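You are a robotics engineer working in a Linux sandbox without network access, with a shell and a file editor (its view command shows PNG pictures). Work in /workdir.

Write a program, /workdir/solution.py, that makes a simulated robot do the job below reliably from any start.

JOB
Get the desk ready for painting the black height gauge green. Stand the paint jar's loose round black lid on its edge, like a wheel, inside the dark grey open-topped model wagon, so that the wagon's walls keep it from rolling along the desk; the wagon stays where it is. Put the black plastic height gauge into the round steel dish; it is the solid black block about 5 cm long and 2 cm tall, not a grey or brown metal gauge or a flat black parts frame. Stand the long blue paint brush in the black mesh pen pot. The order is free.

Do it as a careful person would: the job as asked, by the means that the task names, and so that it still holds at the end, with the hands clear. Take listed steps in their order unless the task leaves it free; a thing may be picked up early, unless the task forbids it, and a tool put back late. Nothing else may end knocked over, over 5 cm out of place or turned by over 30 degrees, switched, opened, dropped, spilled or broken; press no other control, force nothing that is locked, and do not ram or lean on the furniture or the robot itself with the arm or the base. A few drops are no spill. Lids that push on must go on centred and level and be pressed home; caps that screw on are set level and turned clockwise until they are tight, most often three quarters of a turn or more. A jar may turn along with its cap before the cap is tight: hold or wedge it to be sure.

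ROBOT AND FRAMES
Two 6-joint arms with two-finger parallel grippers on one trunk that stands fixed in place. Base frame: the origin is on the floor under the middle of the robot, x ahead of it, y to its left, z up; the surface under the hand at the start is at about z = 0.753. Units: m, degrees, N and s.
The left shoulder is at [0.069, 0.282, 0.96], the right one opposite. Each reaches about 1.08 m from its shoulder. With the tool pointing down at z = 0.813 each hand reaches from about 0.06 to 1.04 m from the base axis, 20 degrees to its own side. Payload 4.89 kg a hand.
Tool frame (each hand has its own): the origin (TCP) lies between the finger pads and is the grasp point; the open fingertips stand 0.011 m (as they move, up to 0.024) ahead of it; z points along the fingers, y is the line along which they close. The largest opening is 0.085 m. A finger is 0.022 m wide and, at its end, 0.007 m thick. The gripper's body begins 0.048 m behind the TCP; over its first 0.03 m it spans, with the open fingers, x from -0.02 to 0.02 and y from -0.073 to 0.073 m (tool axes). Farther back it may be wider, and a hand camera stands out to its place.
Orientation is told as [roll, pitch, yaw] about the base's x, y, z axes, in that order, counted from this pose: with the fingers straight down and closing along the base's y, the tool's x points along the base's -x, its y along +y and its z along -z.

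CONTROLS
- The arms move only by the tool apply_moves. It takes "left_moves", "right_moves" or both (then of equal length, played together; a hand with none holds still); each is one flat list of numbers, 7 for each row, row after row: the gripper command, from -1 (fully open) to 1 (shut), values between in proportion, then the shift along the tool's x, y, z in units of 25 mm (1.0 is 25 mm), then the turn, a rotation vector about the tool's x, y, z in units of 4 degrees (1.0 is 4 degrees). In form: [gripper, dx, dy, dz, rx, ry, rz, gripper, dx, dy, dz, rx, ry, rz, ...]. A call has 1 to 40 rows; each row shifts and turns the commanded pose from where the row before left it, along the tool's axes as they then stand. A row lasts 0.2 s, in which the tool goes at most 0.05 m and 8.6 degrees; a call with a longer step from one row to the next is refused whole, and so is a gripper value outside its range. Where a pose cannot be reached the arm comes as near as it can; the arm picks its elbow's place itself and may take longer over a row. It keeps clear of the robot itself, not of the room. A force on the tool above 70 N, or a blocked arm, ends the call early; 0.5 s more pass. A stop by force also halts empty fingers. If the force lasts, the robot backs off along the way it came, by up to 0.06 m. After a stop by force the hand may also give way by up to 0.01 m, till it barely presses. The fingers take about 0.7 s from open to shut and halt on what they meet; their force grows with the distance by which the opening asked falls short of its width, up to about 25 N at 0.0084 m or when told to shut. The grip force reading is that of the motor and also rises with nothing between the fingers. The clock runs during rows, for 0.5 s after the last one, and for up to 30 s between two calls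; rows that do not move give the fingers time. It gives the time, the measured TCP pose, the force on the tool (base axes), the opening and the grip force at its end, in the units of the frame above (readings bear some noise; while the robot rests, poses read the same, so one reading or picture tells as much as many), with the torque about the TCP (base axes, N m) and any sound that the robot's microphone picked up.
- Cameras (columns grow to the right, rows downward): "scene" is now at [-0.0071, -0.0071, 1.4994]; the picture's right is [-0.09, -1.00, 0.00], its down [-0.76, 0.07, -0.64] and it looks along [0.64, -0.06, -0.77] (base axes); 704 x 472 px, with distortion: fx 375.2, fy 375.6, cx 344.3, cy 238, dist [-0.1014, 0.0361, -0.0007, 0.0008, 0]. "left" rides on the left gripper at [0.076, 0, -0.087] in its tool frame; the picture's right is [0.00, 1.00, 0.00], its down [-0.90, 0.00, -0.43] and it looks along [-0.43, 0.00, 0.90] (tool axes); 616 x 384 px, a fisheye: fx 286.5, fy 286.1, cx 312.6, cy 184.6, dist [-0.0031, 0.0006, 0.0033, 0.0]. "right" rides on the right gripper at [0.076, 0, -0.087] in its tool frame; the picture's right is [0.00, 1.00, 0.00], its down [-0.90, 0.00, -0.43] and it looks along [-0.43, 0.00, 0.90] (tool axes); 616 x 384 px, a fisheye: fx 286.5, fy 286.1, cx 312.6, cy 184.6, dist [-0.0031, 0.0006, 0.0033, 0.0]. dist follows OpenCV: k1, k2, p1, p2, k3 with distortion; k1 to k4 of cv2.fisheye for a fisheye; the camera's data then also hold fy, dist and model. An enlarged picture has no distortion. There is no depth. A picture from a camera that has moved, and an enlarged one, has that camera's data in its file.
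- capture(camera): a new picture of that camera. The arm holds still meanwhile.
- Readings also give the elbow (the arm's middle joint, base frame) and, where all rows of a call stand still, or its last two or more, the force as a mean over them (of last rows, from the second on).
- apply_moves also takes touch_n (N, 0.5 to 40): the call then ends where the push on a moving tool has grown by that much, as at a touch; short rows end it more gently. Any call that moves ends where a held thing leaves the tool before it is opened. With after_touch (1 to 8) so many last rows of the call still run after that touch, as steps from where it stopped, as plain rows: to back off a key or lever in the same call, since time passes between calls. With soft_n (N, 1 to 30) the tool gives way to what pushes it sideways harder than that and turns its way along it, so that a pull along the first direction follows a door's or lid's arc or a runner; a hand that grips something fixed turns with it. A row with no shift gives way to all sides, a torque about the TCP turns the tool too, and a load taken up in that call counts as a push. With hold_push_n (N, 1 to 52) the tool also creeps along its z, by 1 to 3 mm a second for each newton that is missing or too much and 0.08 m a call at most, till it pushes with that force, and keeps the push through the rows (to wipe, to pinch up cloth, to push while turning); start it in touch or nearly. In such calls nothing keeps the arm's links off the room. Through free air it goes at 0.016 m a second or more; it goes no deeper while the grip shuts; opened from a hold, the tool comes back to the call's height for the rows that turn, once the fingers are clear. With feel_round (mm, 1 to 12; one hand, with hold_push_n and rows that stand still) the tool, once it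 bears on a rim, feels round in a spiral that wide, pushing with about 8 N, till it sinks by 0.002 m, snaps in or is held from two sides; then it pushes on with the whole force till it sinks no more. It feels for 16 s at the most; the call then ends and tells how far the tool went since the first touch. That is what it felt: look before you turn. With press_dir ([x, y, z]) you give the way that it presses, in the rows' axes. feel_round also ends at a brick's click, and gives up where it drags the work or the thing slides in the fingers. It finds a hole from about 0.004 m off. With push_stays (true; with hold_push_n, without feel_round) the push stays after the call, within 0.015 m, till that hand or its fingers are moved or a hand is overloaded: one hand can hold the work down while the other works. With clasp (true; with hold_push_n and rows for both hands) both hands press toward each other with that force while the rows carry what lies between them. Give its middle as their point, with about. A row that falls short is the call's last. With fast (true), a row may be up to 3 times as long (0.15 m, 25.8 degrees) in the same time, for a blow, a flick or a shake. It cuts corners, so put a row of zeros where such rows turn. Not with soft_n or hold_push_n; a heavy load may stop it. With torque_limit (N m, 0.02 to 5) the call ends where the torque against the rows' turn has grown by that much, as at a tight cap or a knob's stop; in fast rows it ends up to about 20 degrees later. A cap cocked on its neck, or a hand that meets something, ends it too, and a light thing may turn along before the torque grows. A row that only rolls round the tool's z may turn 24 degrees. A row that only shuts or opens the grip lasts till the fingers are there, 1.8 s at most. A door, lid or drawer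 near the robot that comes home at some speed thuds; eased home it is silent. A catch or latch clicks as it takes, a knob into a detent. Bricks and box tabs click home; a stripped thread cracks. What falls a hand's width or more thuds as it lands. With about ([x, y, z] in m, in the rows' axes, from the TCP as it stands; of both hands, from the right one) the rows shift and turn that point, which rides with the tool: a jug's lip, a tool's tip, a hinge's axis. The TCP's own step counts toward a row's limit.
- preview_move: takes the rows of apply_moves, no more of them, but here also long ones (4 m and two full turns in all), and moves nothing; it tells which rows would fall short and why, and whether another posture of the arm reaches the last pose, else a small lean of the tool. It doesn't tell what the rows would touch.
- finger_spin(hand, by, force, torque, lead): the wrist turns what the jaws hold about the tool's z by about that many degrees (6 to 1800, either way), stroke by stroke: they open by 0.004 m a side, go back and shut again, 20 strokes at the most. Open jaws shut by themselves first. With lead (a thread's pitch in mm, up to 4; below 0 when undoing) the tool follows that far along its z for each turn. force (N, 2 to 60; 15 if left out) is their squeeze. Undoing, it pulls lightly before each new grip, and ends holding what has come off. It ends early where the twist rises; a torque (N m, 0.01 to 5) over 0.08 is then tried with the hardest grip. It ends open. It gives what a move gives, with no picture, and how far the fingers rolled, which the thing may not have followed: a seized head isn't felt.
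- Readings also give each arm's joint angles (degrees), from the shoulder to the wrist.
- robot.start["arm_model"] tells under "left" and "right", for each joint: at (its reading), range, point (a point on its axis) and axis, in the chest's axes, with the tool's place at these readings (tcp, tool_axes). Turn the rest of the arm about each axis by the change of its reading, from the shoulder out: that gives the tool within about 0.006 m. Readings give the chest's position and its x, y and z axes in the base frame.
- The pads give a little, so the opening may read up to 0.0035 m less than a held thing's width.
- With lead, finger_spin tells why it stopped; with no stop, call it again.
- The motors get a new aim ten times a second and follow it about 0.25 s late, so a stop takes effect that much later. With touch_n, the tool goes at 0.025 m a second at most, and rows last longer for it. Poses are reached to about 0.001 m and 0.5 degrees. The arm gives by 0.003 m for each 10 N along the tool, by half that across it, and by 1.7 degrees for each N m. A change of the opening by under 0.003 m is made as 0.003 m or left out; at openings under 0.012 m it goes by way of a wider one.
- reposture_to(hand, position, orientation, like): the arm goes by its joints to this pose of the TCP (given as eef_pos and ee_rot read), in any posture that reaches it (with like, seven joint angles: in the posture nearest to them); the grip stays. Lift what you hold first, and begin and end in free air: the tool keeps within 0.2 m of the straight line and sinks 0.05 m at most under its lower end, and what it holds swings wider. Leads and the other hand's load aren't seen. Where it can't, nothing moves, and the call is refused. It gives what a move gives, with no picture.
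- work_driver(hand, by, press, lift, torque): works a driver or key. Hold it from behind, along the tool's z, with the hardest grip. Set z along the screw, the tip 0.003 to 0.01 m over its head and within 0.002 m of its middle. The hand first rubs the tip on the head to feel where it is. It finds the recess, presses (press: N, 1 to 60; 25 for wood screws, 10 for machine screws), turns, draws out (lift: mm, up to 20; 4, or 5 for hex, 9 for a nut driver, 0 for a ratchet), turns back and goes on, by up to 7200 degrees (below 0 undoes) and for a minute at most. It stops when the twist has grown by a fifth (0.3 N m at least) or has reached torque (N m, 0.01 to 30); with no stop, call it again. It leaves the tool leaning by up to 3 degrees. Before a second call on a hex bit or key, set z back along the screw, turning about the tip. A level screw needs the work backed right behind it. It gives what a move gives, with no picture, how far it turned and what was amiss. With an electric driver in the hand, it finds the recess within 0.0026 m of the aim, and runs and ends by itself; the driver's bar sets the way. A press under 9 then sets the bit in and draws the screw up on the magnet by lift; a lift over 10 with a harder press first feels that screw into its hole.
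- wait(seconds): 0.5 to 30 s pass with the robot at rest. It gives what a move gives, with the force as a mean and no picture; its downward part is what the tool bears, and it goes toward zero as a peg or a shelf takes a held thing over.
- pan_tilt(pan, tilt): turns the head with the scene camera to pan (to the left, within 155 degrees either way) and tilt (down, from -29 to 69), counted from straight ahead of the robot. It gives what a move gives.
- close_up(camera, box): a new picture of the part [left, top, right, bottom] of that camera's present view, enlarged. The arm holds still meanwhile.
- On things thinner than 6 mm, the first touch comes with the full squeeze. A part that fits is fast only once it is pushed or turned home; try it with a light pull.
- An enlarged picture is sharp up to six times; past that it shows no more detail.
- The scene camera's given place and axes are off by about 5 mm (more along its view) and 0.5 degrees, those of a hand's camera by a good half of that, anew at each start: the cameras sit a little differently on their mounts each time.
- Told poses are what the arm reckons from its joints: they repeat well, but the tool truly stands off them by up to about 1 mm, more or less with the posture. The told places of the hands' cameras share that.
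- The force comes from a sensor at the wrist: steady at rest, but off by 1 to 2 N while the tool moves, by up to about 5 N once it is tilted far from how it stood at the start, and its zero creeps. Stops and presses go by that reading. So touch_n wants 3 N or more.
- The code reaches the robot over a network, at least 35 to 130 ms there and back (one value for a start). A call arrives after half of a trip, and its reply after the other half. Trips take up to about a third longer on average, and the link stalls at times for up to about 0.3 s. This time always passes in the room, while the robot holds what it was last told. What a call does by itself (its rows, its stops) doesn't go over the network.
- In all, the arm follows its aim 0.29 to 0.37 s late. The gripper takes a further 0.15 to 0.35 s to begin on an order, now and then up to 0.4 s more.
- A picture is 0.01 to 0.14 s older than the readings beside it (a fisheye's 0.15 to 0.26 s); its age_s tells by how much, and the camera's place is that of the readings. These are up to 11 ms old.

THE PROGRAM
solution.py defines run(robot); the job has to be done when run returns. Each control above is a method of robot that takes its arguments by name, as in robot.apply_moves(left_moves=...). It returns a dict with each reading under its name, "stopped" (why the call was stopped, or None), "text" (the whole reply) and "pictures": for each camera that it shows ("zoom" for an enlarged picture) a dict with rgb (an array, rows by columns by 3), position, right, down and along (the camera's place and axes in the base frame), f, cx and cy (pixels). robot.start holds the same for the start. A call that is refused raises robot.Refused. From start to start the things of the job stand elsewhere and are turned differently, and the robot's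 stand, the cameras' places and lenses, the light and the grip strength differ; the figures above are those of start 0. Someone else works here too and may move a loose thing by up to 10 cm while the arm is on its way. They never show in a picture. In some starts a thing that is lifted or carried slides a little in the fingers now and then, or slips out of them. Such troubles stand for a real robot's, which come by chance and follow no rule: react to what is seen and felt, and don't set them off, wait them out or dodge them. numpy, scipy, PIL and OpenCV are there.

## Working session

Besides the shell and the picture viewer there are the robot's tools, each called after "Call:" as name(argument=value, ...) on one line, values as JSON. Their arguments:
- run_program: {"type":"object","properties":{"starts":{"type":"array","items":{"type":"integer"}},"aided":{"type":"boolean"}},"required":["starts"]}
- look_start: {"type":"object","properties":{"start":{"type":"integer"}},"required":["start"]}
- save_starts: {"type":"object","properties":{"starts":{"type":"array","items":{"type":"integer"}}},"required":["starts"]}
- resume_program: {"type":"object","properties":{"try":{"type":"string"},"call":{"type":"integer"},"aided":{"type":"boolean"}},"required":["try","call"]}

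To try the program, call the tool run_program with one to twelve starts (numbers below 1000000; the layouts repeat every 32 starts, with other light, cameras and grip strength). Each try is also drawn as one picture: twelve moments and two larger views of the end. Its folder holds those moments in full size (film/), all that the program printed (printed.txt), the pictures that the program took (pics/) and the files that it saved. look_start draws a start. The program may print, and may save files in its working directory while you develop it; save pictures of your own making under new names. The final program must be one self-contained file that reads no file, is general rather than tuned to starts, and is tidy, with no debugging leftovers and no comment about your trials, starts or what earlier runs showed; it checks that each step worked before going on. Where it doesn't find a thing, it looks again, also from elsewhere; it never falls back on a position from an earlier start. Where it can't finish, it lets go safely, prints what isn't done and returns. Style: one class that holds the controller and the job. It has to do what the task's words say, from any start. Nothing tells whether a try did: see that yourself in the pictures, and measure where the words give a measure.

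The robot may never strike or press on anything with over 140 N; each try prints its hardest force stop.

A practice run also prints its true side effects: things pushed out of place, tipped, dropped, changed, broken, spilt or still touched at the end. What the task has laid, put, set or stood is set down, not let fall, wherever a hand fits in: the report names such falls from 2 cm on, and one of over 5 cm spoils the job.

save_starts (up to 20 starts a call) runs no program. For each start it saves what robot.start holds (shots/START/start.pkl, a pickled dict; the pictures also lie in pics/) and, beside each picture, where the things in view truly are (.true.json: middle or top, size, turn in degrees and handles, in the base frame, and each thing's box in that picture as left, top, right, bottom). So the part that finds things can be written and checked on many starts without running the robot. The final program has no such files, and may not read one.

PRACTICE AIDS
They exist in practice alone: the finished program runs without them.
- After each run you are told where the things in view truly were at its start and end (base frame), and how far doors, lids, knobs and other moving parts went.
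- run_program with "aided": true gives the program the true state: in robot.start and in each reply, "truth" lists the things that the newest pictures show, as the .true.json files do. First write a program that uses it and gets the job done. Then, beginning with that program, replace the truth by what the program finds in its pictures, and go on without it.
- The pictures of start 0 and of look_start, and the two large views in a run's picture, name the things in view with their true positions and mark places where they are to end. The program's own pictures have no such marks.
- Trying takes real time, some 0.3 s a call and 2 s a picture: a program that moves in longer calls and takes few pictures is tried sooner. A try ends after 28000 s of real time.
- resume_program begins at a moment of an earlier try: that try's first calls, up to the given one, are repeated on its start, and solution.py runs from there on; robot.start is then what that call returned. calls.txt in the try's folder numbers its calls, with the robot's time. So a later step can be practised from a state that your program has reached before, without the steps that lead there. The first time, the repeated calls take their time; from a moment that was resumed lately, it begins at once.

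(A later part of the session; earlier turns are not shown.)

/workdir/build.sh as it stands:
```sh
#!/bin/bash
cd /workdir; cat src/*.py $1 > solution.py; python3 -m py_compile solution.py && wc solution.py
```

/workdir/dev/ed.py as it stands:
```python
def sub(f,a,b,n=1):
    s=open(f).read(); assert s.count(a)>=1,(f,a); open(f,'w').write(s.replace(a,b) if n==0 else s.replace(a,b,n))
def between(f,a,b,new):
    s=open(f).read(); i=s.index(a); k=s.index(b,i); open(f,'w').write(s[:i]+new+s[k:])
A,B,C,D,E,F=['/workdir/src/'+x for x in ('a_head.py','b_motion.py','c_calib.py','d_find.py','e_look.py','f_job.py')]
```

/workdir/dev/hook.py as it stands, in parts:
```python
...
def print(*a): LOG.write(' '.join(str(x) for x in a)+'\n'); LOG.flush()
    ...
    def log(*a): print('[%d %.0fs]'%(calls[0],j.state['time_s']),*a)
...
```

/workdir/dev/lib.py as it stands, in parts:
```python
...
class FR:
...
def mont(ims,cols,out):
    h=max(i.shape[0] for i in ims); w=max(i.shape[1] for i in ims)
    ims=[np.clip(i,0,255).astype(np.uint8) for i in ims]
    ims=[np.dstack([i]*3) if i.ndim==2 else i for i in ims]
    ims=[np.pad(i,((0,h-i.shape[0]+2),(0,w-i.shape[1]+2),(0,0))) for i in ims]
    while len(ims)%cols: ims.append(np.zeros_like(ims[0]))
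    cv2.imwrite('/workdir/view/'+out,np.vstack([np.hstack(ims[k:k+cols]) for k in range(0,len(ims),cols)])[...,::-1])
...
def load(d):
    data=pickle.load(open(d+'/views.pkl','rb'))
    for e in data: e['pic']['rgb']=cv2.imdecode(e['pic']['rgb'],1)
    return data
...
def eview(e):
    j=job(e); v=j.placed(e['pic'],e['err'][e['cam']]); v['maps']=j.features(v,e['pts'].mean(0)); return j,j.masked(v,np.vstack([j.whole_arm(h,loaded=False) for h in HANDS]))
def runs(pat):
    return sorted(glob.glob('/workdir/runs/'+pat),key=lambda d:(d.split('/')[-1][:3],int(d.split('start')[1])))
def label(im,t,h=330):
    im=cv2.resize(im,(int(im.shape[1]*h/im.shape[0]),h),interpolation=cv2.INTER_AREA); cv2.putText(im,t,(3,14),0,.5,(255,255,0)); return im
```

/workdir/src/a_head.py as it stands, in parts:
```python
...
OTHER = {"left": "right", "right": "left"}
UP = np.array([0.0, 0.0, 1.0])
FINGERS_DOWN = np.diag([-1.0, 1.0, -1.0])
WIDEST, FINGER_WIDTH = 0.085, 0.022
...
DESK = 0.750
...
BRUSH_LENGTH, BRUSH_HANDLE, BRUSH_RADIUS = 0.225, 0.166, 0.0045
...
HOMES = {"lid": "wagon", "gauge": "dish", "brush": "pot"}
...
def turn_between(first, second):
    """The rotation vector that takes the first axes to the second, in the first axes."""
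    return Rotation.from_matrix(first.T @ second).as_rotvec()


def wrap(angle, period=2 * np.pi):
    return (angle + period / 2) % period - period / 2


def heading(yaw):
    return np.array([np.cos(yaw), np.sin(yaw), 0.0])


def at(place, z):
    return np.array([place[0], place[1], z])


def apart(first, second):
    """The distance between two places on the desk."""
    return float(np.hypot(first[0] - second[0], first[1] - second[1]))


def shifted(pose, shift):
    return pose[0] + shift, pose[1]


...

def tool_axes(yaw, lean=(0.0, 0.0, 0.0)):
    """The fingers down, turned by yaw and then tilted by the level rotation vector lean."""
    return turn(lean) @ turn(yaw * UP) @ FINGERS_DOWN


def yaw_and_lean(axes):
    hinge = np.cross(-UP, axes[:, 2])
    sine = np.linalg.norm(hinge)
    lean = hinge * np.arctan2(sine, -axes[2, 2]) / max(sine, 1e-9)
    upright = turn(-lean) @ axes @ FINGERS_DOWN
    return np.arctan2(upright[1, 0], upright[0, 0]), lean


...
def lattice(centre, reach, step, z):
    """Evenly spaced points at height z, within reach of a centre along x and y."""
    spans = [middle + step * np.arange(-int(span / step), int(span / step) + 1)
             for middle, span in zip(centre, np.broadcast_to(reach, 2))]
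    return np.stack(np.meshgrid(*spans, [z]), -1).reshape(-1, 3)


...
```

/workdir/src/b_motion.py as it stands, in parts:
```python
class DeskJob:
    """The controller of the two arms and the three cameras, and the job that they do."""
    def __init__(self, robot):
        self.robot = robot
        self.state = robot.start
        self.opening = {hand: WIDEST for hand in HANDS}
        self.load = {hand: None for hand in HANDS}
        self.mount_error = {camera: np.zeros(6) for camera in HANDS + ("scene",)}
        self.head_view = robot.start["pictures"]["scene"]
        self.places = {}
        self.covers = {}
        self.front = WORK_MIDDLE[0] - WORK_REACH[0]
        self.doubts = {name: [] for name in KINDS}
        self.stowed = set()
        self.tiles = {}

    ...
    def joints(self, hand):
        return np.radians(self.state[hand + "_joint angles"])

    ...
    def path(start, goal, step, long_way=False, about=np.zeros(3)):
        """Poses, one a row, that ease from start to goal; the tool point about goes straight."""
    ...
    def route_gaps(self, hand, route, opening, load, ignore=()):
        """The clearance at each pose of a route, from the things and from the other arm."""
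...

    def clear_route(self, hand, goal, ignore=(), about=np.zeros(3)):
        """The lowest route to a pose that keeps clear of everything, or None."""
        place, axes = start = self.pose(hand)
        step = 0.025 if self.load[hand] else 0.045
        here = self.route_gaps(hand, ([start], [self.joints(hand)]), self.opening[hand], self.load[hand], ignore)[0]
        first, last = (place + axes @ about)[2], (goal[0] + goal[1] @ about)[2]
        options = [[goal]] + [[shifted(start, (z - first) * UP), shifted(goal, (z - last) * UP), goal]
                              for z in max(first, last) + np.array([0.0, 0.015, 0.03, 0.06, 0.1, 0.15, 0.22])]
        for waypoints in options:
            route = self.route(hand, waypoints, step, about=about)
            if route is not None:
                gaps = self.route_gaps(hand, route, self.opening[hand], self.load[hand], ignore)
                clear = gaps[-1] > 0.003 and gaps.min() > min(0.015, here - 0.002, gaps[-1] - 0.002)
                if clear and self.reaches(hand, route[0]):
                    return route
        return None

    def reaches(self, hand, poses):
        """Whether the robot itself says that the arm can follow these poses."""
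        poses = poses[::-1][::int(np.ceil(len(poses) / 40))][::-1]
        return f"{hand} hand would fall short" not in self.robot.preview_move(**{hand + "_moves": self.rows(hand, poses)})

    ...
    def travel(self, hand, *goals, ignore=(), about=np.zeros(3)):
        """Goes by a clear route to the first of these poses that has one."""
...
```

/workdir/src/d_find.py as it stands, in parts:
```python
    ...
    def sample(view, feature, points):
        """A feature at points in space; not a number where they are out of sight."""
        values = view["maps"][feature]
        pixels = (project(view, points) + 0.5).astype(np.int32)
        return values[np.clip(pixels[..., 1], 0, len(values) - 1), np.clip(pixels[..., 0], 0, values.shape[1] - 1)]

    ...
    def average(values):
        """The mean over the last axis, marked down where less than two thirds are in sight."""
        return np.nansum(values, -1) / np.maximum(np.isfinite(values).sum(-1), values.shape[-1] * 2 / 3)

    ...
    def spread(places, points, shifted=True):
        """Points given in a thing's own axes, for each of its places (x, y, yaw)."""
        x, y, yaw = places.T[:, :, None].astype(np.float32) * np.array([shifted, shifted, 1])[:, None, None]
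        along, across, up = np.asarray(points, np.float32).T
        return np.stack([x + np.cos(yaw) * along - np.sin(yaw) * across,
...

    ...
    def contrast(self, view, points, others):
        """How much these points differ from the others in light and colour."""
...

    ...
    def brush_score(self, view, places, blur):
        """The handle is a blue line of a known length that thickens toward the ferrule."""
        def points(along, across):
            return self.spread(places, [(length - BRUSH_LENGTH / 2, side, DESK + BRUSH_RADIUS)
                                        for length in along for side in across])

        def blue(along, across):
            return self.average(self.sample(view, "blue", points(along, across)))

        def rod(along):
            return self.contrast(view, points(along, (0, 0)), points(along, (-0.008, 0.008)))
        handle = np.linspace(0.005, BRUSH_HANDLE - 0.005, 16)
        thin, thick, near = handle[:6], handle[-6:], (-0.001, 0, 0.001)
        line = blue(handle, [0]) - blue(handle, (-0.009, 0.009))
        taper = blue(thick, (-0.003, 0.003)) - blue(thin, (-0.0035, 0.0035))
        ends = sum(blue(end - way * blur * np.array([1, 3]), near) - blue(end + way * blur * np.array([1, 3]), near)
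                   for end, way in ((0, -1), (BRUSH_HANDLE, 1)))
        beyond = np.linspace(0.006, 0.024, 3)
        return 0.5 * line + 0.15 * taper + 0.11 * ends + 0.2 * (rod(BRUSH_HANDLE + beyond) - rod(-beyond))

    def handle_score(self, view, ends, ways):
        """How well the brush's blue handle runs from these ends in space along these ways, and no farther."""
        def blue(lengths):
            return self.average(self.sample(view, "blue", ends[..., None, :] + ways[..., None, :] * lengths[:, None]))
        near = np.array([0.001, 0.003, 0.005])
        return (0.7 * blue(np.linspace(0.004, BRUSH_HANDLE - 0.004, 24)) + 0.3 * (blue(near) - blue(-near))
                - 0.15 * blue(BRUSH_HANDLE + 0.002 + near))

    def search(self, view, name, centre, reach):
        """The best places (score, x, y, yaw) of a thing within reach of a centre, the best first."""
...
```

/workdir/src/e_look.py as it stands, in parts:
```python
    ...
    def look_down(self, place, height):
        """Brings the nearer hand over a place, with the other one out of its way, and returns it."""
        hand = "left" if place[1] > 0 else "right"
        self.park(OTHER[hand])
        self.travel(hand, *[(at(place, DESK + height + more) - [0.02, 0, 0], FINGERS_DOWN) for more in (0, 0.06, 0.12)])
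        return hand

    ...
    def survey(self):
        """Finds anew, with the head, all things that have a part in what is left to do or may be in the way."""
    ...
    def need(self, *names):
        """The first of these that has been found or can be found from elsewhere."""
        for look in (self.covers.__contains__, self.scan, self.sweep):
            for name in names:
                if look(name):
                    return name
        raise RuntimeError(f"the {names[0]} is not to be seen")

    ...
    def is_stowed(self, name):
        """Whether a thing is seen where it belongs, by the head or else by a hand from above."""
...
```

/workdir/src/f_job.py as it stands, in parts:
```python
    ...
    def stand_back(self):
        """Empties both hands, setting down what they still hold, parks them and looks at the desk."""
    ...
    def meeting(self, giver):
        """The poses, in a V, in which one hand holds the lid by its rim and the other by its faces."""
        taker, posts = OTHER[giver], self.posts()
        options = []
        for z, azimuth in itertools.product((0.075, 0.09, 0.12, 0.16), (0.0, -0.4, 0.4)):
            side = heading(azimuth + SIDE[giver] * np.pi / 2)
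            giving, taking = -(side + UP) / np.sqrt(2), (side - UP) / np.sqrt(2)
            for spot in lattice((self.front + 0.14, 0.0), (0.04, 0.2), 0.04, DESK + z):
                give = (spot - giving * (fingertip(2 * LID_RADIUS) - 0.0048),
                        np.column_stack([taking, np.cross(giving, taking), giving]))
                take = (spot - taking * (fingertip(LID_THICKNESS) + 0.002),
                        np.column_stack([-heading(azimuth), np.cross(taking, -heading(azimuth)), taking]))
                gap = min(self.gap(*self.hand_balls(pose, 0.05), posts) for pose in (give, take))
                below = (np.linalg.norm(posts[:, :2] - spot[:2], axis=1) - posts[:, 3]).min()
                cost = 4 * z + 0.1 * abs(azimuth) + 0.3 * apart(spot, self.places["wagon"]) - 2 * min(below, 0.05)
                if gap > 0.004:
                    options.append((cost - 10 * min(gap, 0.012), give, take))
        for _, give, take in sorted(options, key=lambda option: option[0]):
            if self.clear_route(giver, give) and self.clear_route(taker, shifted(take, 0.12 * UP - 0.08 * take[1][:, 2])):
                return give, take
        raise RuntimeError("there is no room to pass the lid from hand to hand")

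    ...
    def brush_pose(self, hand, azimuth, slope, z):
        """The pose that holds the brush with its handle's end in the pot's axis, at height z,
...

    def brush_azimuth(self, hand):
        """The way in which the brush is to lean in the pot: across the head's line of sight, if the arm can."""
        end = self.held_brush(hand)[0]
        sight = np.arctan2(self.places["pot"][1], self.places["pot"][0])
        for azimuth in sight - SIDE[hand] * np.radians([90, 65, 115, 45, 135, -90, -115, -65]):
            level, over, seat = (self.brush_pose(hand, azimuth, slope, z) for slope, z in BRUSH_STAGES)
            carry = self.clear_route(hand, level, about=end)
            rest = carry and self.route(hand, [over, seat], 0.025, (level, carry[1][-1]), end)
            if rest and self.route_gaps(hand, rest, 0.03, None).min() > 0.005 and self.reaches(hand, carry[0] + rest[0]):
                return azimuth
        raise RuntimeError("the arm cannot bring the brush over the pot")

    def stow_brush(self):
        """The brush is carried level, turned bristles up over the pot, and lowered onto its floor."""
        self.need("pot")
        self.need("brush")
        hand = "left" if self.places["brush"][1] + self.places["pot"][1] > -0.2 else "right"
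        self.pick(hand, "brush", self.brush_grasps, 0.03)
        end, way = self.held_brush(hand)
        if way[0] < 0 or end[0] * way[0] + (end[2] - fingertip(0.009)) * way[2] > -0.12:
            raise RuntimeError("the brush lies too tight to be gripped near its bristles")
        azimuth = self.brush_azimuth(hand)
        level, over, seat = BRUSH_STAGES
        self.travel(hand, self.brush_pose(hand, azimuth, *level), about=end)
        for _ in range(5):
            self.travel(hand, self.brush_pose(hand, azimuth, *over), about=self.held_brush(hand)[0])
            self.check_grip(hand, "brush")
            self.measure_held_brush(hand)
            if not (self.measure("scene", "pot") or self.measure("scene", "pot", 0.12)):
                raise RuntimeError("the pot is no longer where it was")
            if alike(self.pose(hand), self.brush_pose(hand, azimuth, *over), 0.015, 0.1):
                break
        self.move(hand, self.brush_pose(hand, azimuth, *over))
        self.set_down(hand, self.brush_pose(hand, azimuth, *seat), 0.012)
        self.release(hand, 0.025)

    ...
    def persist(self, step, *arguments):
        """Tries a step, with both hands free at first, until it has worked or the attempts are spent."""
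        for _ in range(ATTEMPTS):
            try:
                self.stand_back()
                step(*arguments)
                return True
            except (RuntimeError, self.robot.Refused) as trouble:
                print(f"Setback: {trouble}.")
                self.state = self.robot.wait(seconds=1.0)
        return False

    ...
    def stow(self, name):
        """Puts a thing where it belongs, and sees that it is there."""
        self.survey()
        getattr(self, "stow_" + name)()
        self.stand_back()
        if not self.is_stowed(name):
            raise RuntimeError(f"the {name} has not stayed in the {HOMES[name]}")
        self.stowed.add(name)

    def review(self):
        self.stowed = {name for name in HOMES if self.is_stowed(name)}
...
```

```bash
cd /workdir && ls runs/010_start2 runs/010_start2/film | head -40; for n in 1 2 15 19; do echo "== $n"; grep -E "Setback|~|!|ASIDE|Not done|end cpu|shut|released" runs/010_start$n/log.txt | cut -c1-230 | head -32; done
```

```text
runs/010_start2:
calls.txt
film
film.png
log.txt
pics
printed.txt
solution.py
views.pkl

runs/010_start2/film:
00_0s.png
01_18s.png
02_39s.png
03_52s.png
04_71s.png
05_89s.png
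06_113s.png
07_139s.png
08_165s.png
09_186s.png
10_226s.png
11_270s.png
== 1
[54 59s] shut right 0.0318
[65 77s] shut left 0.0107
[67 82s] released right
   ~ slid 74 stow_lid>line_up>travel wheel [ 0.  0. 29.] -> [-1.  1. 57.] op 0.0
   ! stopped 74 stow_lid>line_up>travel stopped in row 5 (left hand): the held thing left the tool; the comman [[0.5495, 0.1687, 0.8383]] t 90.8
Setback: the left hand stopped: stopped in row 5 (left hand): the held thing left the tool; the commanded pose is now the measured one.
[77 96s] released left
Setback: the lid is not to be seen.
Setback: the lid is not to be seen.
Setback: the lid is not to be seen.
Setback: the lid is not to be seen.
Setback: the lid is not to be seen.
[661 716s] shut right 0.0196
   ~ slid 664 stow_gauge>line_up>travel gauge [ 0.  0. 14.] -> [-0. -2. 11.] op 0.0141
   ~ slid 670 stow_gauge>release>grip gauge [-1. -2. 11.] -> [-1.  3. 14.] op 0.0259
[671 736s] released right
[690 756s] shut left 0.0063
Setback: the brush lies too tight to be gripped near its bristles.
[693 762s] ASIDE left
[699 780s] released left
[717 801s] shut left 0.0092
   ~ slid 731 stow_brush>release>grip brush [-23.   0.  21.] -> [-39.   0.  29.] op 0.034
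[732 836s] released left
[738 841s] end cpu 103 [([0.551, 0.17, 0.781], 90), ([0.55, -0.355, 0.774], 0), ([0.467, 0.297, 0.847], 53)]
== 2
[52 60s] shut right 0.032
[63 77s] shut left 0.0108
[65 82s] released right
[76 101s] released left
   ~ truth 98 stow_gauge>pick>grip black height gauge [0.801, -0.231, 0.763] -> [0.801, -0.231, 0.77] 116.0 32
[98 123s] shut right 0.014
   ~ slid 107 stow_gauge>release>grip gauge [-0.  3.  9.] -> [-0. -3. 14.] op 0.0256
[108 143s] released right
[125 165s] shut left 0.0092
   ~ slid 132 _run_code>stow_brush>travel brush [-26.   0.  20.] -> [-19. -43. 136.] op 0.0
   ! stopped 132 _run_code>stow_brush>travel stopped in row 12 (left hand): the held thing left the tool; the comma [[0.5483, 0.3254, 0.8912]] t 170.7
Setback: the left hand stopped: stopped in row 12 (left hand): the held thing left the tool; the commanded pose is now the measured one.
[135 176s] released left
[151 201s] shut left 0.0092
   ~ slid 158 _run_code>stow_brush>travel brush [-27.   0.  20.] -> [  1.  -7. 135.] op 0.0
   ! stopped 158 _run_code>stow_brush>travel stopped in row 6 (left hand): the held thing left the tool; the comman [[0.5723, 0.3597, 0.8903]] t 205.2
Setback: the left hand stopped: stopped in row 6 (left hand): the held thing left the tool; the commanded pose is now the measured one.
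[161 211s] released left
[177 235s] shut left 0.0092
   ~ slid 192 stow_brush>release>grip brush [-25.   1.  19.] -> [-41.  -4.  29.] op 0.0341
[193 263s] released left
[199 269s] end cpu 21 [([0.485, 0.132, 0.781], 90), ([0.527, -0.285, 0.774], 0), ([0.476, 0.224, 0.846], 54)]
== 15
[54 63s] shut right 0.0319
[65 83s] shut left 0.0108
[67 87s] released right
   ~ slid 71 stow_lid>line_up>travel wheel [ 1.  0. 25.] -> [ 0.  0. 28.] op 0.0112
   ~ slid 75 stow_lid>set_down>move wheel [ 1.  1. 27.] -> [ 2.  1. 39.] op 0.0
   ! stopped 75 stow_lid>set_down>move stopped in row 6 (left hand): the held thing left the tool; the comman [[0.4599, 0.0039, 0.8205]] t 99.2
Setback: the left hand stopped: stopped in row 6 (left hand): the held thing left the tool; the commanded pose is now the measured one.
[78 105s] released left
Setback: the lid is not to be seen.
Setback: the lid is not to be seen.
Setback: the lid is not to be seen.
Setback: the lid is not to be seen.
Setback: the lid is not to be seen.
[665 744s] shut right 0.0139
   ~ slid 674 stow_gauge>release>grip gauge [-1.  2. 14.] -> [-0. -3. 16.] op 0.026
[675 766s] released right
[694 787s] shut left 0.0092
   ~ slid 701 _run_code>stow_brush>travel brush [-23.  -0.  20.] -> [ -8.  29. 132.] op 0.0
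   ! stopped 701 _run_code>stow_brush>travel stopped in row 26 (left hand): the held thing left the tool; the comma [[0.5516, 0.0442, 0.8894]] t 795.9
Setback: the left hand stopped: stopped in row 26 (left hand): the held thing left the tool; the commanded pose is now the measured one.
[704 802s] released left
[722 826s] shut left 0.0065
Setback: the brush lies too tight to be gripped near its bristles.
[725 831s] ASIDE left
   ~ truth 727 stand_back>put_aside>travel green paint lid [0.458, 0.002, 0.781] -> [0.581, 0.066, 0.778] 14.0 31
   ~ truth 727 stand_back>put_aside>travel open wagon floor [0.46, 0.004, 0.765] -> [0.571, 0.062, 0.765] 12.0 None
   ~ truth 727 stand_back>put_aside>travel pen pot [0.57, 0.179, 0.799] -> [0.574, 0.18, 0.799] -94.0 0
   ~ slid 729 put_aside>set_down>feel brush [43.  0. 18.] -> [43.  0. 14.] op 0.0065
[732 848s] released left
[753 874s] shut left 0.0089
   ~ truth 760 _run_code>stow_brush>travel green paint lid [0.582, 0.067, 0.778] -> [0.562, 0.068, 0.778] 3.0 31
   ~ truth 760 _run_code>stow_brush>travel open wagon floor [0.572, 0.063, 0.765] -> [0.552, 0.066, 0.765] 0.0 None
== 19
[54 58s] shut right 0.0319
   ~ slid 60 stow_lid>pass_lid>travel lid [-1. -0. 18.] -> [-1. -0. 14.] op 0.0319
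[65 74s] shut left 0.0108
[67 80s] released right
[78 99s] released left
[100 120s] shut right 0.0165
   ~ slid 110 stow_gauge>release>grip gauge [ 1.  2. 20.] -> [ 2. -3. 22.] op 0.026
[111 139s] released right
   ~ truth 122 pick>line_up>travel art brush [0.432, 0.218, 0.755] -> [0.46, 0.174, 0.755] 54.0 18
Setback: the brush is not where the head saw it.
[126 156s] released left
[142 176s] shut left 0.0088
   ~ slid 147 _run_code>stow_brush>travel brush [-21.   0.  20.] -> [  81. -115.  739.] op 0.0
   ! stopped 147 _run_code>stow_brush>travel stopped in row 16 (left hand): the held thing left the tool; the comma [[0.37, 0.3012, 0.8898]] t 182.2
Setback: the left hand stopped: stopped in row 16 (left hand): the held thing left the tool; the commanded pose is now the measured one.
   ~ slid 148 _run_module_as_main>_run_code brush [  81. -115.  739.] -> [537.  31. 883.] op 0.0
[150 188s] released left
Setback: the brush is not to be seen.
Setback: the brush is not to be seen.
Setback: the brush is not to be seen.
Setback: the brush is not to be seen.
Setback: the brush is not to be seen.
Setback: the brush is not to be seen.
Setback: the brush is not to be seen.
Setback: the brush is not to be seen.
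Setback: the brush is not to be seen.
Setback: the brush is not to be seen.
Not done: the brush is not in the pot.
[648 738s] end cpu 61 [([0.582, 0.175, 0.781], 90), ([0.491, -0.429, 0.774], 0), ([0.2, 0.809, 0.005], 18)]
```

```bash
cd /workdir && sed -n '/^\[694/,/^\[760/p' runs/010_start15/log.txt | grep -v "None $" | cut -c1-170 | head -60; cat > dev/t_s.py <<'E'
from lib import *
d='/workdir/runs/'+sys.argv[1]; lo,hi=map(int,sys.argv[2:4]); data=load(d)
es=[e for e in data if lo<=e['call']<=hi and (len(sys.argv)<5 or re.search(sys.argv[4],e['cam']+' '+'>'.join(e['stack'])))]
for e in es: print(e['call'],e['cam'],'>'.join(e['stack'][-4:]))
mont([label(e['pic']['rgb'],'%d %s'%(e['call'],e['cam'])) for e in es[:9]],3,'s.png')
E
cd dev; python3 t_s.py 010_start15 712 730
```

```text
[694 787s] shut left 0.0092
   ~ slid 701 _run_code>stow_brush>travel brush [-23.  -0.  20.] -> [ -8.  29. 132.] op 0.0
   ! stopped 701 _run_code>stow_brush>travel stopped in row 26 (left hand): the held thing left the tool; the comma [[0.5516, 0.0442, 0.8894]] t 795.9
Setback: the left hand stopped: stopped in row 26 (left hand): the held thing left the tool; the commanded pose is now the measured one.
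[704 802s] released left
[708 805s] see scene wagon 0.90 (0.461 0.005 54) err +0.6 +1.4 +0
[711 805s] see scene pot 0.76 (0.568 0.178 0) err -1.6 -1.0 +0
[712 805s] see scene jar 0.90 (0.498 -0.316 0) err -1.2 -0.8 +0
[713 805s] see scene brush 0.82 (0.524 0.115 89) err -0.4 +59.5 +179 WRONG
[717 817s] see left brush 0.76 (0.526 0.115 90) err +2.0 +59.4 -180 WRONG
[720 823s] feel left short 4.9 [0.5258 0.098  0.7736]
[722 826s] shut left 0.0065
Setback: the brush lies too tight to be gripped near its bristles.
[725 831s] ASIDE left
   ~ truth 727 stand_back>put_aside>travel green paint lid [0.458, 0.002, 0.781] -> [0.581, 0.066, 0.778] 14.0 31
   ~ truth 727 stand_back>put_aside>travel open wagon floor [0.46, 0.004, 0.765] -> [0.571, 0.062, 0.765] 12.0 None
   ~ truth 727 stand_back>put_aside>travel pen pot [0.57, 0.179, 0.799] -> [0.574, 0.18, 0.799] -94.0 0
   ~ slid 729 put_aside>set_down>feel brush [43.  0. 18.] -> [43.  0. 14.] op 0.0065
[730 844s] feel left short 19.2 [ 0.5556 -0.0599  0.786 ]
[732 848s] released left
[738 852s] see scene wagon 0.79 (0.574 0.063 11) err +2.5 +1.0 +0
[739 852s] see scene pot 0.72 (0.574 0.182 0) err +0.0 +1.6 +0
[740 852s] see scene jar 0.90 (0.498 -0.316 0) err -1.2 -0.8 +0
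[741 852s] see scene brush 0.96 (0.571 -0.016 81) err +15.0 +0.5 -10 WRONG
[745 863s] see left brush 0.87 (0.552 -0.016 92) err -4.2 +0.7 +1
[748 865s] see left brush 0.88 (0.557 -0.016 89) err +1.3 +0.6 -2
[751 871s] feel left short 5.1 [0.5577 0.006  0.7738]
[753 874s] shut left 0.0089
   ~ truth 760 _run_code>stow_brush>travel green paint lid [0.582, 0.067, 0.778] -> [0.562, 0.068, 0.778] 3.0 31
   ~ truth 760 _run_code>stow_brush>travel open wagon floor [0.572, 0.063, 0.765] -> [0.552, 0.066, 0.765] 0.0 None
[763 888s] held [-0.133  0.     0.024] [ 0.985  0.    -0.175]
[764 888s] see scene pot 0.69 (0.574 0.182 0) err -0.2 +1.8 +0
[767 891s] held [-0.134  0.     0.022] [ 0.987  0.    -0.16 ]
[768 891s] see scene pot 0.69 (0.574 0.182 0) err -0.2 +1.8 +0
[771 903s] feel left short 4.7 [0.57   0.1496 0.8858]
   ~ slid 772 stow_brush>release>grip brush [-23.   1.   3.] -> [-36.  -1.  15.] op 0.0336
[773 907s] released left
[776 912s] check brush scene True
[777 912s] check lid scene False
Setback: the left hand has no clear way.
[779 915s] check lid scene False
Setback: the left hand has no clear way.
[781 918s] check lid scene False
Setback: the left hand has no clear way.
[783 920s] check lid scene False
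Setback: the left hand has no clear way.
[785 923s] check lid scene False
Setback: the left hand has no clear way.
[787 925s] check lid scene False
Setback: the left hand has no clear way.
[790 928s] see scene wagon 0.91 (0.555 0.066 0) err +2.6 +0.0 +0
[792 928s] see scene jar 0.90 (0.498 -0.316 0) err -1.2 -0.8 +0
[808 928s] SWEEP lid
[852 992s] SWEEP wheel
[871 1016s] see left wheel 0.79 (0.561 0.128 75) err -0.9 +59.5 +72 WRONG
[872 1016s] see left wheel 0.72 (0.562 0.129 75) err -0.1 +60.6 +72 WRONG
Setback: the left hand has no room to work.
[878 1023s] see scene wagon 0.91 (0.554 0.066 0) err +2.5 -0.1 +0
[880 1023s] see scene jar 0.89 (0.498 -0.314 0) err -1.0 +0.5 +0
[896 1023s] SWEEP lid
712 scene survey>scan>measure>view
713 scene survey>scan>measure>view
717 left pick>line_up>measure>view
```

```bash
cd /workdir/dev; cat > t_s2.py <<'E'
from lib import *
data=load('/workdir/runs/010_start15')
ims=[]
for e in data:
    if e['call'] in (713,717,741,745):
        j,v=eview(e); ims.append(label(e['pic']['rgb'],'%d %s'%(e['call'],e['cam']),400))
        print(e['call'],e['truth']['art brush'])
mont(ims,2,'s.png')
E
python3 t_s2.py
```

```text
713 {'name': 'art brush', 'centre': [0.524, 0.056, 0.755], 'size': [0.225, 0.009, 0.01], 'yaw': -90.0, 'tilt': 36, 'foot_top_z': [0.747, 0.762]}
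717 {'name': 'art brush', 'centre': [0.524, 0.056, 0.755], 'size': [0.225, 0.009, 0.01], 'yaw': -90.0, 'tilt': 36, 'foot_top_z': [0.747, 0.762]}
741 {'name': 'art brush', 'centre': [0.556, -0.017, 0.772], 'size': [0.225, 0.009, 0.01], 'yaw': 91.0, 'tilt': 39, 'foot_top_z': [0.747, 0.797]}
745 {'name': 'art brush', 'centre': [0.556, -0.017, 0.772], 'size': [0.225, 0.009, 0.01], 'yaw': 91.0, 'tilt': 39, 'foot_top_z': [0.747, 0.797]}
```

View /workdir/view/s.png

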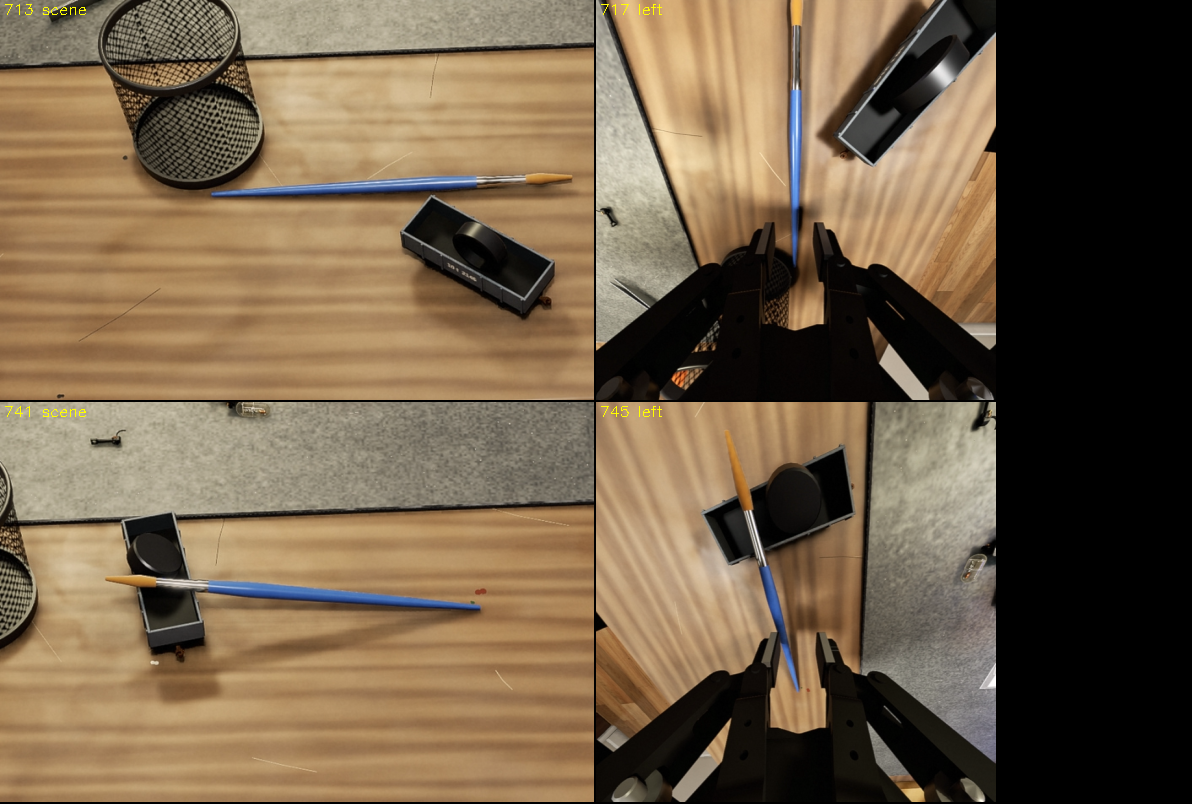

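```bash
cd /workdir/dev; cat > t_s3.py <<'E'
from lib import *
data=load('/workdir/runs/010_start15')
for e in data:
    if 705<=e['call']<=713:
        j,v=eview(e); c=e['pts'].mean(0)
        print(e['call'],e['stack'][-3:],c,[np.round(m,3) for m in j.search(v,'brush',c,0.3 if e['call']<713 else 0.1)][:4], j.brush_score(v,np.array([[0.524,0.056,-np.pi/2]]),0.002))
        last=e
print({k:np.round(v,3) for k,v in last['covers'].items() if k in('wheel','lid','gauge')},last['places'].keys())
E
python3 t_s3.py
```

```text
707 ['scan', 'tile', 'view'] [0.62 0.   0.75] [array([0.838, 0.524, 0.056, 4.718]), array([0.765, 0.523, 0.116, 1.562]), array([0.714, 0.524, 0.081, 4.724]), array([0.704, 0.524, 0.092, 4.721])] [0.8153]
708 ['scan', 'measure', 'view'] [0.46   0.0045 0.77  ] [array([0.94 , 0.524, 0.057, 4.718]), array([0.819, 0.524, 0.074, 4.724]), array([0.781, 0.524, 0.084, 4.738]), array([0.746, 0.524, 0.045, 4.734])] [0.9207]
709 ['scan', 'tile', 'view'] [0.62 0.36 0.75] [array([0.85 , 0.524, 0.115, 1.552]), array([0.85 , 0.524, 0.115, 1.55 ]), array([0.824, 0.525, 0.098, 1.622]), array([0.77 , 0.523, 0.076, 1.523])] [0.4412]
710 ['scan', 'tile', 'view'] [ 0.62 -0.36  0.75] [array([ 0.396,  0.893, -0.582,  2.736]), array([ 0.394,  0.922, -0.642,  2.94 ]), array([ 0.36 ,  0.912, -0.589,  2.869]), array([ 0.311,  0.92 , -0.608,  3.613])] [0.]
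711 ['scan', 'measure', 'view'] [0.5698 0.179  0.757 ] [array([0.815, 0.524, 0.116, 1.593]), array([0.781, 0.524, 0.113, 1.599]), array([0.682, 0.524, 0.127, 1.551]), array([0.621, 0.522, 0.087, 1.49 ])] [0.2402]
712 ['scan', 'measure', 'view'] [ 0.4978 -0.3148  0.784 ] [] [0.]
713 ['scan', 'measure', 'view'] [0.5238 0.1151 0.7545] [array([0.819, 0.524, 0.115, 1.558]), array([0.817, 0.524, 0.057, 4.716]), array([0.728, 0.525, 0.081, 4.736]), array([0.71 , 0.524, 0.092, 4.73 ])] [0.8126]
{'gauge': array([[ 0.503, -0.513,  0.784,  0.011],
       [ 0.5  , -0.505,  0.784,  0.011],
       [ 0.497, -0.497,  0.784,  0.011],
       [ 0.494, -0.489,  0.784,  0.011]])} dict_keys(['pot', 'wagon', 'dish', 'jar', 'lid', 'brush', 'gauge'])
```

```bash
cd /workdir/dev; cat > t_flip2.py <<'E'
from lib import *
import pickle
rows=[]
cache='/workdir/dev/brushviews.pkl'
if not os.path.exists(cache):
    out=[]
    for d in runs('00[789]*')+runs('010*'):
        for e in load(d):
            t=e['truth'].get('art brush')
            if not t or t['centre'][2]>0.757 or t['centre'][2]<0.7 or 'measure' not in e['stack'][-2:] or any(e['load'].values()): continue
            if apart(e['pts'].mean(0),t['centre'])>0.065 or np.ptp(e['pts'][:,0])<0.28: continue
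            j,v=eview(e); v['maps']={k:m.astype(np.float16) for k,m in v['maps'].items() if k in('blue','warm','light')}; 
            out.append((d[-12:],e['call'],e['cam'],v,np.array([*t['centre'][:2],np.radians(t['yaw'])])))
    pickle.dump(out,open(cache,'wb'))
out=pickle.load(open(cache,'rb')); j=DeskJob(FR(0)); print(len(out))
def terms(view,places):
    self=j
    def points(along, across): return self.spread(places, [(length - BRUSH_LENGTH / 2, side, DESK + BRUSH_RADIUS) for length in along for side in across])
    def blue(along, across): return self.average(self.sample(view, "blue", points(along, across)))
    def rod(along): return self.contrast(view, points(along, (0, 0)), points(along, (-0.008, 0.008)))
    handle = np.linspace(0.005, BRUSH_HANDLE - 0.005, 16)
    thin, thick = handle[:6], handle[-6:]
    taper = blue(thick, (-0.003, 0.003)) - blue(thin, (-0.0035, 0.0035))
    ac=np.linspace(-0.006,0.006,13)
    a,b=blue(handle[:4],ac),blue(handle[-5:-1],ac)
    t2=(b-a)/(a+b+0.05)
    beyond = np.linspace(0.006, 0.024, 3); far=np.linspace(0.006,0.048,6)
    return np.array([taper,t2,rod(BRUSH_HANDLE+beyond)-rod(-beyond),rod(BRUSH_HANDLE+far)-rod(-far)])[:,0]
R=[]
for n,c,cam,v,p in out:
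    v['maps']={k:m.astype(np.float32) for k,m in v['maps'].items()}
    m=j.search(v,'brush',p,0.008)
    m=[x for x in m if abs(wrap(x[3]-p[2]))<0.3]
    if not m: print(n,c,'none'); continue
    q=np.array(m[0][1:]); f=np.array([*(q[:2]-heading(q[2])[:2]*(BRUSH_LENGTH-BRUSH_HANDLE)),q[2]+np.pi])
    s=j.brush_score(v,np.array([q,f]),0.002)
    R.append((cam=='scene',*s,*terms(v,q[None]),*terms(v,f[None])))
    if s[0]-s[1]<0.15 or R[-1][4]<0.15: print(n,c,cam,np.round(R[-1][1:],2))
R=np.array(R)
for k in (1,0): print(k,len(R[R[:,0]==k])); print(np.percentile(R[R[:,0]==k][:,1:],[0,10,50,90,100],axis=0).round(2))
E
python3 t_flip2.py
```

```text
Traceback (most recent call last):
  File "/workdir/dev/t_flip2.py", line 10, in <module>
    if not t or t['centre'][2]>0.757 or t['centre'][2]<0.7 or 'measure' not in e['stack'][-2:] or any(e['load'].values()): continue
                                                                                                  ~~~^^^^^^^^^^^^^^^^^^^^
ValueError: The truth value of an array with more than one element is ambiguous. Use a.any() or a.all()
```

```bash
cd /workdir/dev; sed -i "s/any(e\['load'\].values())/any(l is not None for l in e['load'].values())/" t_flip2.py; python3 t_flip2.py
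```

```text
205
/010_start11 42 none
/010_start11 99 none
/010_start11 119 none
/010_start11 160 none
1 144
[[ 0.83  0.31  0.61  0.19 -0.03  0.1  -0.92 -0.32 -0.92 -0.86]
 [ 0.88  0.4   0.69  0.22  0.3   0.28 -0.7  -0.27 -0.86 -0.8 ]
 [ 0.95  0.46  0.84  0.29  0.75  0.62 -0.45 -0.22 -0.75 -0.62]
 [ 0.98  0.58  1.    0.35  0.86  0.8  -0.33 -0.17 -0.3  -0.28]
 [ 1.01  0.64  1.    0.45  0.92  0.86 -0.04 -0.15  0.03 -0.1 ]]
0 57
[[ 0.81  0.14  0.7   0.2   0.   -0.04 -0.96 -0.94 -1.   -1.  ]
 [ 0.84  0.29  0.77  0.27  0.47  0.27 -0.85 -0.39 -1.   -0.99]
 [ 0.95  0.42  0.95  0.34  0.8   0.85 -0.63 -0.25 -0.8  -0.85]
 [ 1.    0.48  1.    0.47  1.    0.99 -0.41 -0.18 -0.47 -0.27]
 [ 1.03  0.63  1.    0.94  1.    1.   -0.31 -0.13 -0.    0.04]]
```

```bash
cd /workdir/dev; cat > t_s4.py <<'E'
exec(open('t_flip2.py').read().split('R=[]')[0])
print([(n,c) for n,c,*_ in out if 'start15' in n])
data=load('/workdir/runs/010_start15')
ims=[]
for e in data:
    if e['call'] in(713,717):
        j,v=eview(e)
        for p in ([0.524, 0.115, 1.558],[0.524, 0.057, 4.716],[0.526,0.115,1.57]):
            print(j.brush_score(v,np.array([p]),0.002),terms(v,np.array([p])))
        ims+=[label(np.nan_to_num(v['maps']['blue'],nan=0.5)*255,'blue',400)]
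mont(ims,2,'s.png')
E
python3 t_s4.py
```

```text
205
[('/010_start15', 42), ('/010_start15', 88), ('/010_start15', 201), ('/010_start15', 314), ('/010_start15', 427), ('/010_start15', 540), ('/010_start15', 653), ('/010_start15', 685), ('/010_start15', 689), ('/010_start15', 713), ('/010_start15', 717)]
[0.7568] [-0.064  -0.2076  0.3531  0.0145]
[0.826] [0.7281 0.3116 0.     0.2074]
[0.5299] [-0.3672 -0.2128 -0.016  -0.1726]
[0.6708] [-0.0152 -0.1997 -0.0382 -0.2073]
[0.6965] [0.5    0.2599 0.0853 0.2617]
[0.7148] [-0.0343 -0.1858  0.0148 -0.0494]
```

View /workdir/view/s.png

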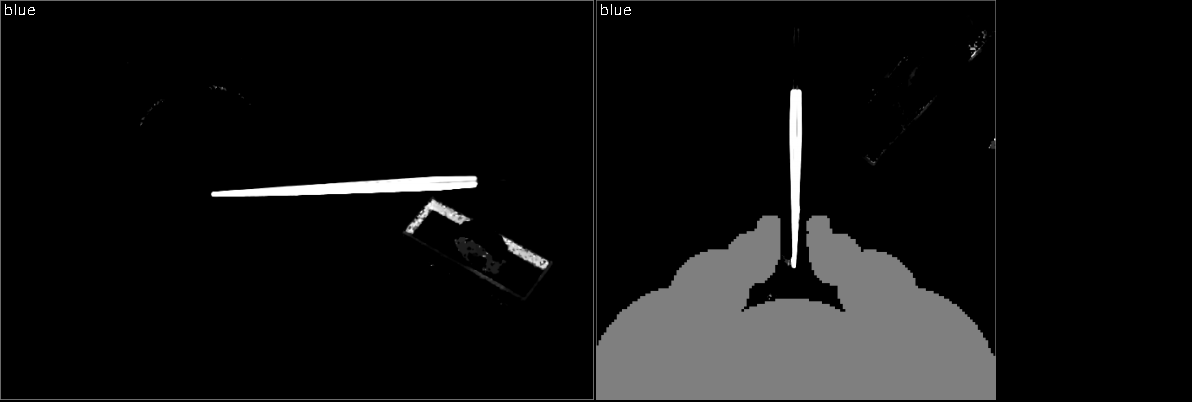

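```bash
cd /workdir && python3 - <<'E'
exec(open('/workdir/dev/ed.py').read())
between(D,"        thin, thick, near = handle[:6]","    def handle_score",'''        near, across = (-0.001, 0, 0.001), np.linspace(-0.006, 0.006, 13)
        line = blue(handle, [0]) - blue(handle, (-0.009, 0.009))
        thin, thick = blue(handle[:4], across), blue(handle[-5:-1], across)
        taper = np.clip(4 * (thick - thin) / (thick + thin + 0.05), -1, 1)
        ends = sum(blue(end - way * blur * np.array([1, 3]), near) - blue(end + way * blur * np.array([1, 3]), near)
                   for end, way in ((0, -1), (BRUSH_HANDLE, 1)))
        beyond = np.linspace(0.006, 0.024, 3)
        return 0.5 * line + 0.2 * taper + 0.11 * ends + 0.1 * (rod(BRUSH_HANDLE + beyond) - rod(-beyond))

''')
between(B,"    def clear_route","    def reaches",'''    def clear_route(self, hand, goal, ignore=(), about=np.zeros(3)):
        """The lowest route to a pose that keeps clear of everything, or None.
        Only straight above its two ends may it be as tight as they are."""
        place, axes = start = self.pose(hand)
        opening, load = self.opening[hand], self.load[hand]
        here = self.route_gaps(hand, ([start], [self.joints(hand)]), opening, load, ignore)[0]
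        first, last = (place + axes @ about)[2], (goal[0] + goal[1] @ about)[2]
        options = [[goal]] + [[shifted(start, (z - first) * UP), shifted(goal, (z - last) * UP), goal]
                              for z in max(first, last) + np.array([0.0, 0.015, 0.03, 0.06, 0.1, 0.15, 0.22])]
        for waypoints in options:
            route = self.route(hand, waypoints, 0.025 if load else 0.045, about=about)
            if route is None:
                continue
            gaps = self.route_gaps(hand, route, opening, load, ignore)
            needed = [min(0.015, here - 0.002 + 0.3 * aside(pose, start), gaps[-1] - 0.002 + 0.3 * aside(pose, goal))
                      for pose in route[0]]
            if gaps[-1] > 0.003 and (gaps > needed).all() and self.reaches(hand, route[0]):
                return route
        return None

''')
sub(A,"def tool_axes(",'''def aside(first, second):
    """About how far a hand moves sideways from one pose to the other."""
    return apart(first[0], second[0]) + 0.1 * np.linalg.norm(turn_between(first[1], second[1]))


def tool_axes(''')
sub(E,'''        self.travel(hand, *[(at(place, DESK + height + more) - [0.02, 0, 0], FINGERS_DOWN) for more in (0, 0.06, 0.12)])
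''','''        self.travel(hand, *[(at(place, DESK + height + more) - 0.02 * heading(yaw), tool_axes(yaw))
                            for more in (0, 0.06, 0.12, 0.18) for yaw in (0, -1.2, 1.2)])
''')
sub(E,'raise RuntimeError(f"the {names[0]} is not to be seen")','raise LookupError(f"the {names[0]} is not to be seen")')
sub(F,'''            except (RuntimeError, self.robot.Refused) as trouble:
                print(f"Setback: {trouble}.")
                self.state = self.robot.wait(seconds=1.0)
''','''            except (RuntimeError, LookupError, self.robot.Refused) as trouble:
                print(f"Setback: {trouble}.")
                self.state = self.robot.wait(seconds=1.0)
                if isinstance(trouble, LookupError):
                    break
''')
sub(F,'''        self.survey()
        getattr(self, "stow_" + name)()
        self.stand_back()
        if not self.is_stowed(name):
            raise RuntimeError(f"the {name} has not stayed in the {HOMES[name]}")
''','''        self.survey()
        if not (name in self.handled and self.is_stowed(name)):
            self.handled.add(name)
            getattr(self, "stow_" + name)()
            self.stand_back()
            if not self.is_stowed(name):
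                raise RuntimeError(f"the {name} has not stayed in the {HOMES[name]}")
''')
sub(A,"        self.stowed = set()\n","        self.handled, self.stowed = set(), set()\n")
sub(F,"carry = self.clear_route(hand, level, about=end)","carry = self.clear_route(hand, level)")
sub(F,"self.travel(hand, self.brush_pose(hand, azimuth, *level), about=end)","self.travel(hand, self.brush_pose(hand, azimuth, *level))")
sub(F,"np.radians([90, 65, 115, 45, 135, -90, -115, -65])","np.radians([75, 90, 55, 115, 40, -75, -90, -55])")
sub(F,"lattice((self.front + 0.14, 0.0), (0.04, 0.2), 0.04, DESK + z)","lattice((self.front + 0.16, 0.0), (0.04, 0.2), 0.04, DESK + z)")
E
cat > dev/x_drop.py <<'E'

DROPS={'lid':(1,0.7,22),'wheel':(1,0.8,30),'gauge':(1,0.7,40),'brush':(2,0.8,55)}
def extra(j,log,wrapm,T):
    rng=np.random.default_rng(); left={k:v[0] for k,v in DROPS.items()}; clock={}; real=j.play
    def play(hand,poses,**o):
        l=j.load[hand]
        if not l or j.opening[hand]!=0 or j.opening[OTHER[hand]]==0 or len(poses)<2 or 'touch_n' in o and o['touch_n']<4: return real(hand,poses,**o)
        key=(l.name,l.height,hand,left[l.name])
        if key not in clock: clock[key]=int(rng.integers(6,DROPS[l.name][2]+6)) if left[l.name] and rng.random()<DROPS[l.name][1] else 10**6
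        k=clock[key]; clock[key]-=len(poses)
        if k>=len(poses) or k>35: 
            clock[key]=max(clock[key],0); return real(hand,poses,**o)
        left[l.name]-=1; j.tiles.clear()
        ps=(poses+poses[-1:]*3)[:k+3]; rows=j.rows(hand,ps)
        for i in range(k,len(ps)): rows[7*i]=float(1-2*(j.state[hand+'_opening']+0.02)/WIDEST)
        j.state=j.robot.apply_moves(**{hand+'_moves':rows}); j.state=j.robot.wait(seconds=1.0); real(hand,[j.pose(hand)])
        log('DROP',l.name,np.round(poses[k][0],3),'lean %.0f'%np.degrees(np.linalg.norm(yaw_and_lean(poses[k][1])[1])))
        return 'forced drop'
    j.play=play
E
./build.sh dev/hook.py; cd dev; python3 t_flip2.py | tail -14
```

```text
 1301  8295 72150 solution.py
/010_start11 119 none
/010_start11 160 none
1 144
[[ 0.89  0.37  0.22  0.2   0.    0.1  -0.8  -0.29 -0.89 -0.83]
 [ 0.92  0.39  0.41  0.23  0.31  0.25 -0.55 -0.26 -0.84 -0.73]
 [ 0.95  0.45  0.63  0.29  0.74  0.6  -0.39 -0.21 -0.74 -0.6 ]
 [ 0.98  0.5   0.89  0.34  0.84  0.73 -0.09 -0.18 -0.31 -0.25]
 [ 1.    0.55  1.    0.39  0.89  0.83  0.24 -0.15  0.   -0.1 ]]
0 57
[[ 0.78  0.18  0.25  0.23  0.12  0.01 -0.9  -0.94 -1.   -1.  ]
 [ 0.86  0.31  0.63  0.27  0.46  0.24 -0.83 -0.4  -1.   -1.  ]
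 [ 0.93  0.4   0.86  0.33  0.8   0.84 -0.56 -0.25 -0.8  -0.84]
 [ 0.97  0.46  0.97  0.5   1.    1.   -0.24 -0.18 -0.46 -0.24]
 [ 1.    0.53  1.    0.94  1.    1.   -0.09 -0.15 -0.12 -0.01]]Traceback (most recent call last):
  File "<stdin>", line 66, in <module>
  File "<string>", line 2, in sub
AssertionError: ('/workdir/src/a_head.py', '        self.stowed = set()\n')
```

Call:
resume_program(try="010_start1", call=77, aided=true)

```text
start 1: the program crashed; ended at 96 s after 0 calls; force stops 0; side effects: none; picture: runs/011_start1/film.png
truly, at the start (base frame, m): green paint lid middle [0.382, 0.0, 0.755], turned -90.0 degrees; open wagon floor top [0.552, 0.168, 0.765], turned -1.0 degrees; black height gauge middle [0.822, -0.244, 0.763], turned -67.0 degrees; dish top [0.548, -0.388, 0.764], turned 46.0 degrees; art brush middle [0.44, 0.25, 0.755], turned 0.0 degrees; pen pot middle [0.448, 0.32, 0.799], turned -23.0 degrees; open wagon middle [0.552, 0.168, 0.767], turned -1.0 degrees; tweezers middle [0.703, 0.234, 0.757], turned -58.0 degrees; tweezers leg middle [0.705, 0.239, 0.757], turned to -0.0 degrees (shut 0.0, open 5.0); desk lamp head middle [0.966, 0.179, 1.17], turned to -0.0 degrees (shut -25.0, open 50.0); cross screwdriver middle [0.82, 0.41, 0.765], turned -4.0 degrees; green paint jar middle [0.436, 0.063, 0.77], turned -59.0 degrees; steel parts dish middle [0.548, -0.388, 0.771], turned 46.0 degrees; sprue offcut middle [0.562, -0.391, 0.765], turned 81.0 degrees; pencil middle [0.86, 0.375, 0.754], turned 1.0 degrees; blister pack middle [0.843, 0.119, 0.756], turned -96.0 degrees
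truly, at the end (base frame, m): green paint lid middle [0.551, 0.17, 0.781], turned -1.0 degrees; open wagon floor top [0.552, 0.168, 0.765], turned -1.0 degrees; black height gauge middle [0.822, -0.244, 0.763], turned -67.0 degrees; dish top [0.548, -0.388, 0.764], turned 46.0 degrees; art brush middle [0.44, 0.25, 0.755], turned 0.0 degrees; pen pot middle [0.448, 0.32, 0.799], turned -23.0 degrees; open wagon middle [0.552, 0.168, 0.767], turned -1.0 degrees; green paint jar middle [0.436, 0.063, 0.77], turned -59.0 degrees; tweezers middle [0.703, 0.234, 0.757], turned -58.0 degrees; tweezers leg middle [0.705, 0.239, 0.757], turned to -0.0 degrees (shut 0.0, open 5.0); scratched height gauge middle [0.745, 0.019, 0.759], turned 180.0 degrees; grey height gauge middle [0.786, 0.026, 0.76], turned -53.0 degrees; studded height gauge middle [0.766, -0.016, 0.759], turned -82.0 degrees; blister pack middle [0.843, 0.119, 0.756], turned -96.0 degrees; brown height gauge middle [0.82, 0.029, 0.761], turned 0.0 degrees; coupler sprue middle [0.832, -0.006, 0.756], turned -65.0 degrees
truly, parts that move: tweezers leg turns from 0 (shut) to 5 (open) degrees: -0 at the start, -0 to -0 on the way, -0 at the end; desk lamp head turns from -25 (shut) to 50 (open) degrees: -0 at the start, -0 to -0 on the way, -0 at the end
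Traceback (most recent call last):
  File "solution.py", line 1265, in run
    j=DeskJob(Rb()); upd(robot.start)
  File "solution.py", line 182, in __init__
    self.head_view = robot.start["pictures"]["scene"]
                     ~~~~~~~~~~~~~~~~~~~~~~~^^^^^^^^^
KeyError: 'scene'
```

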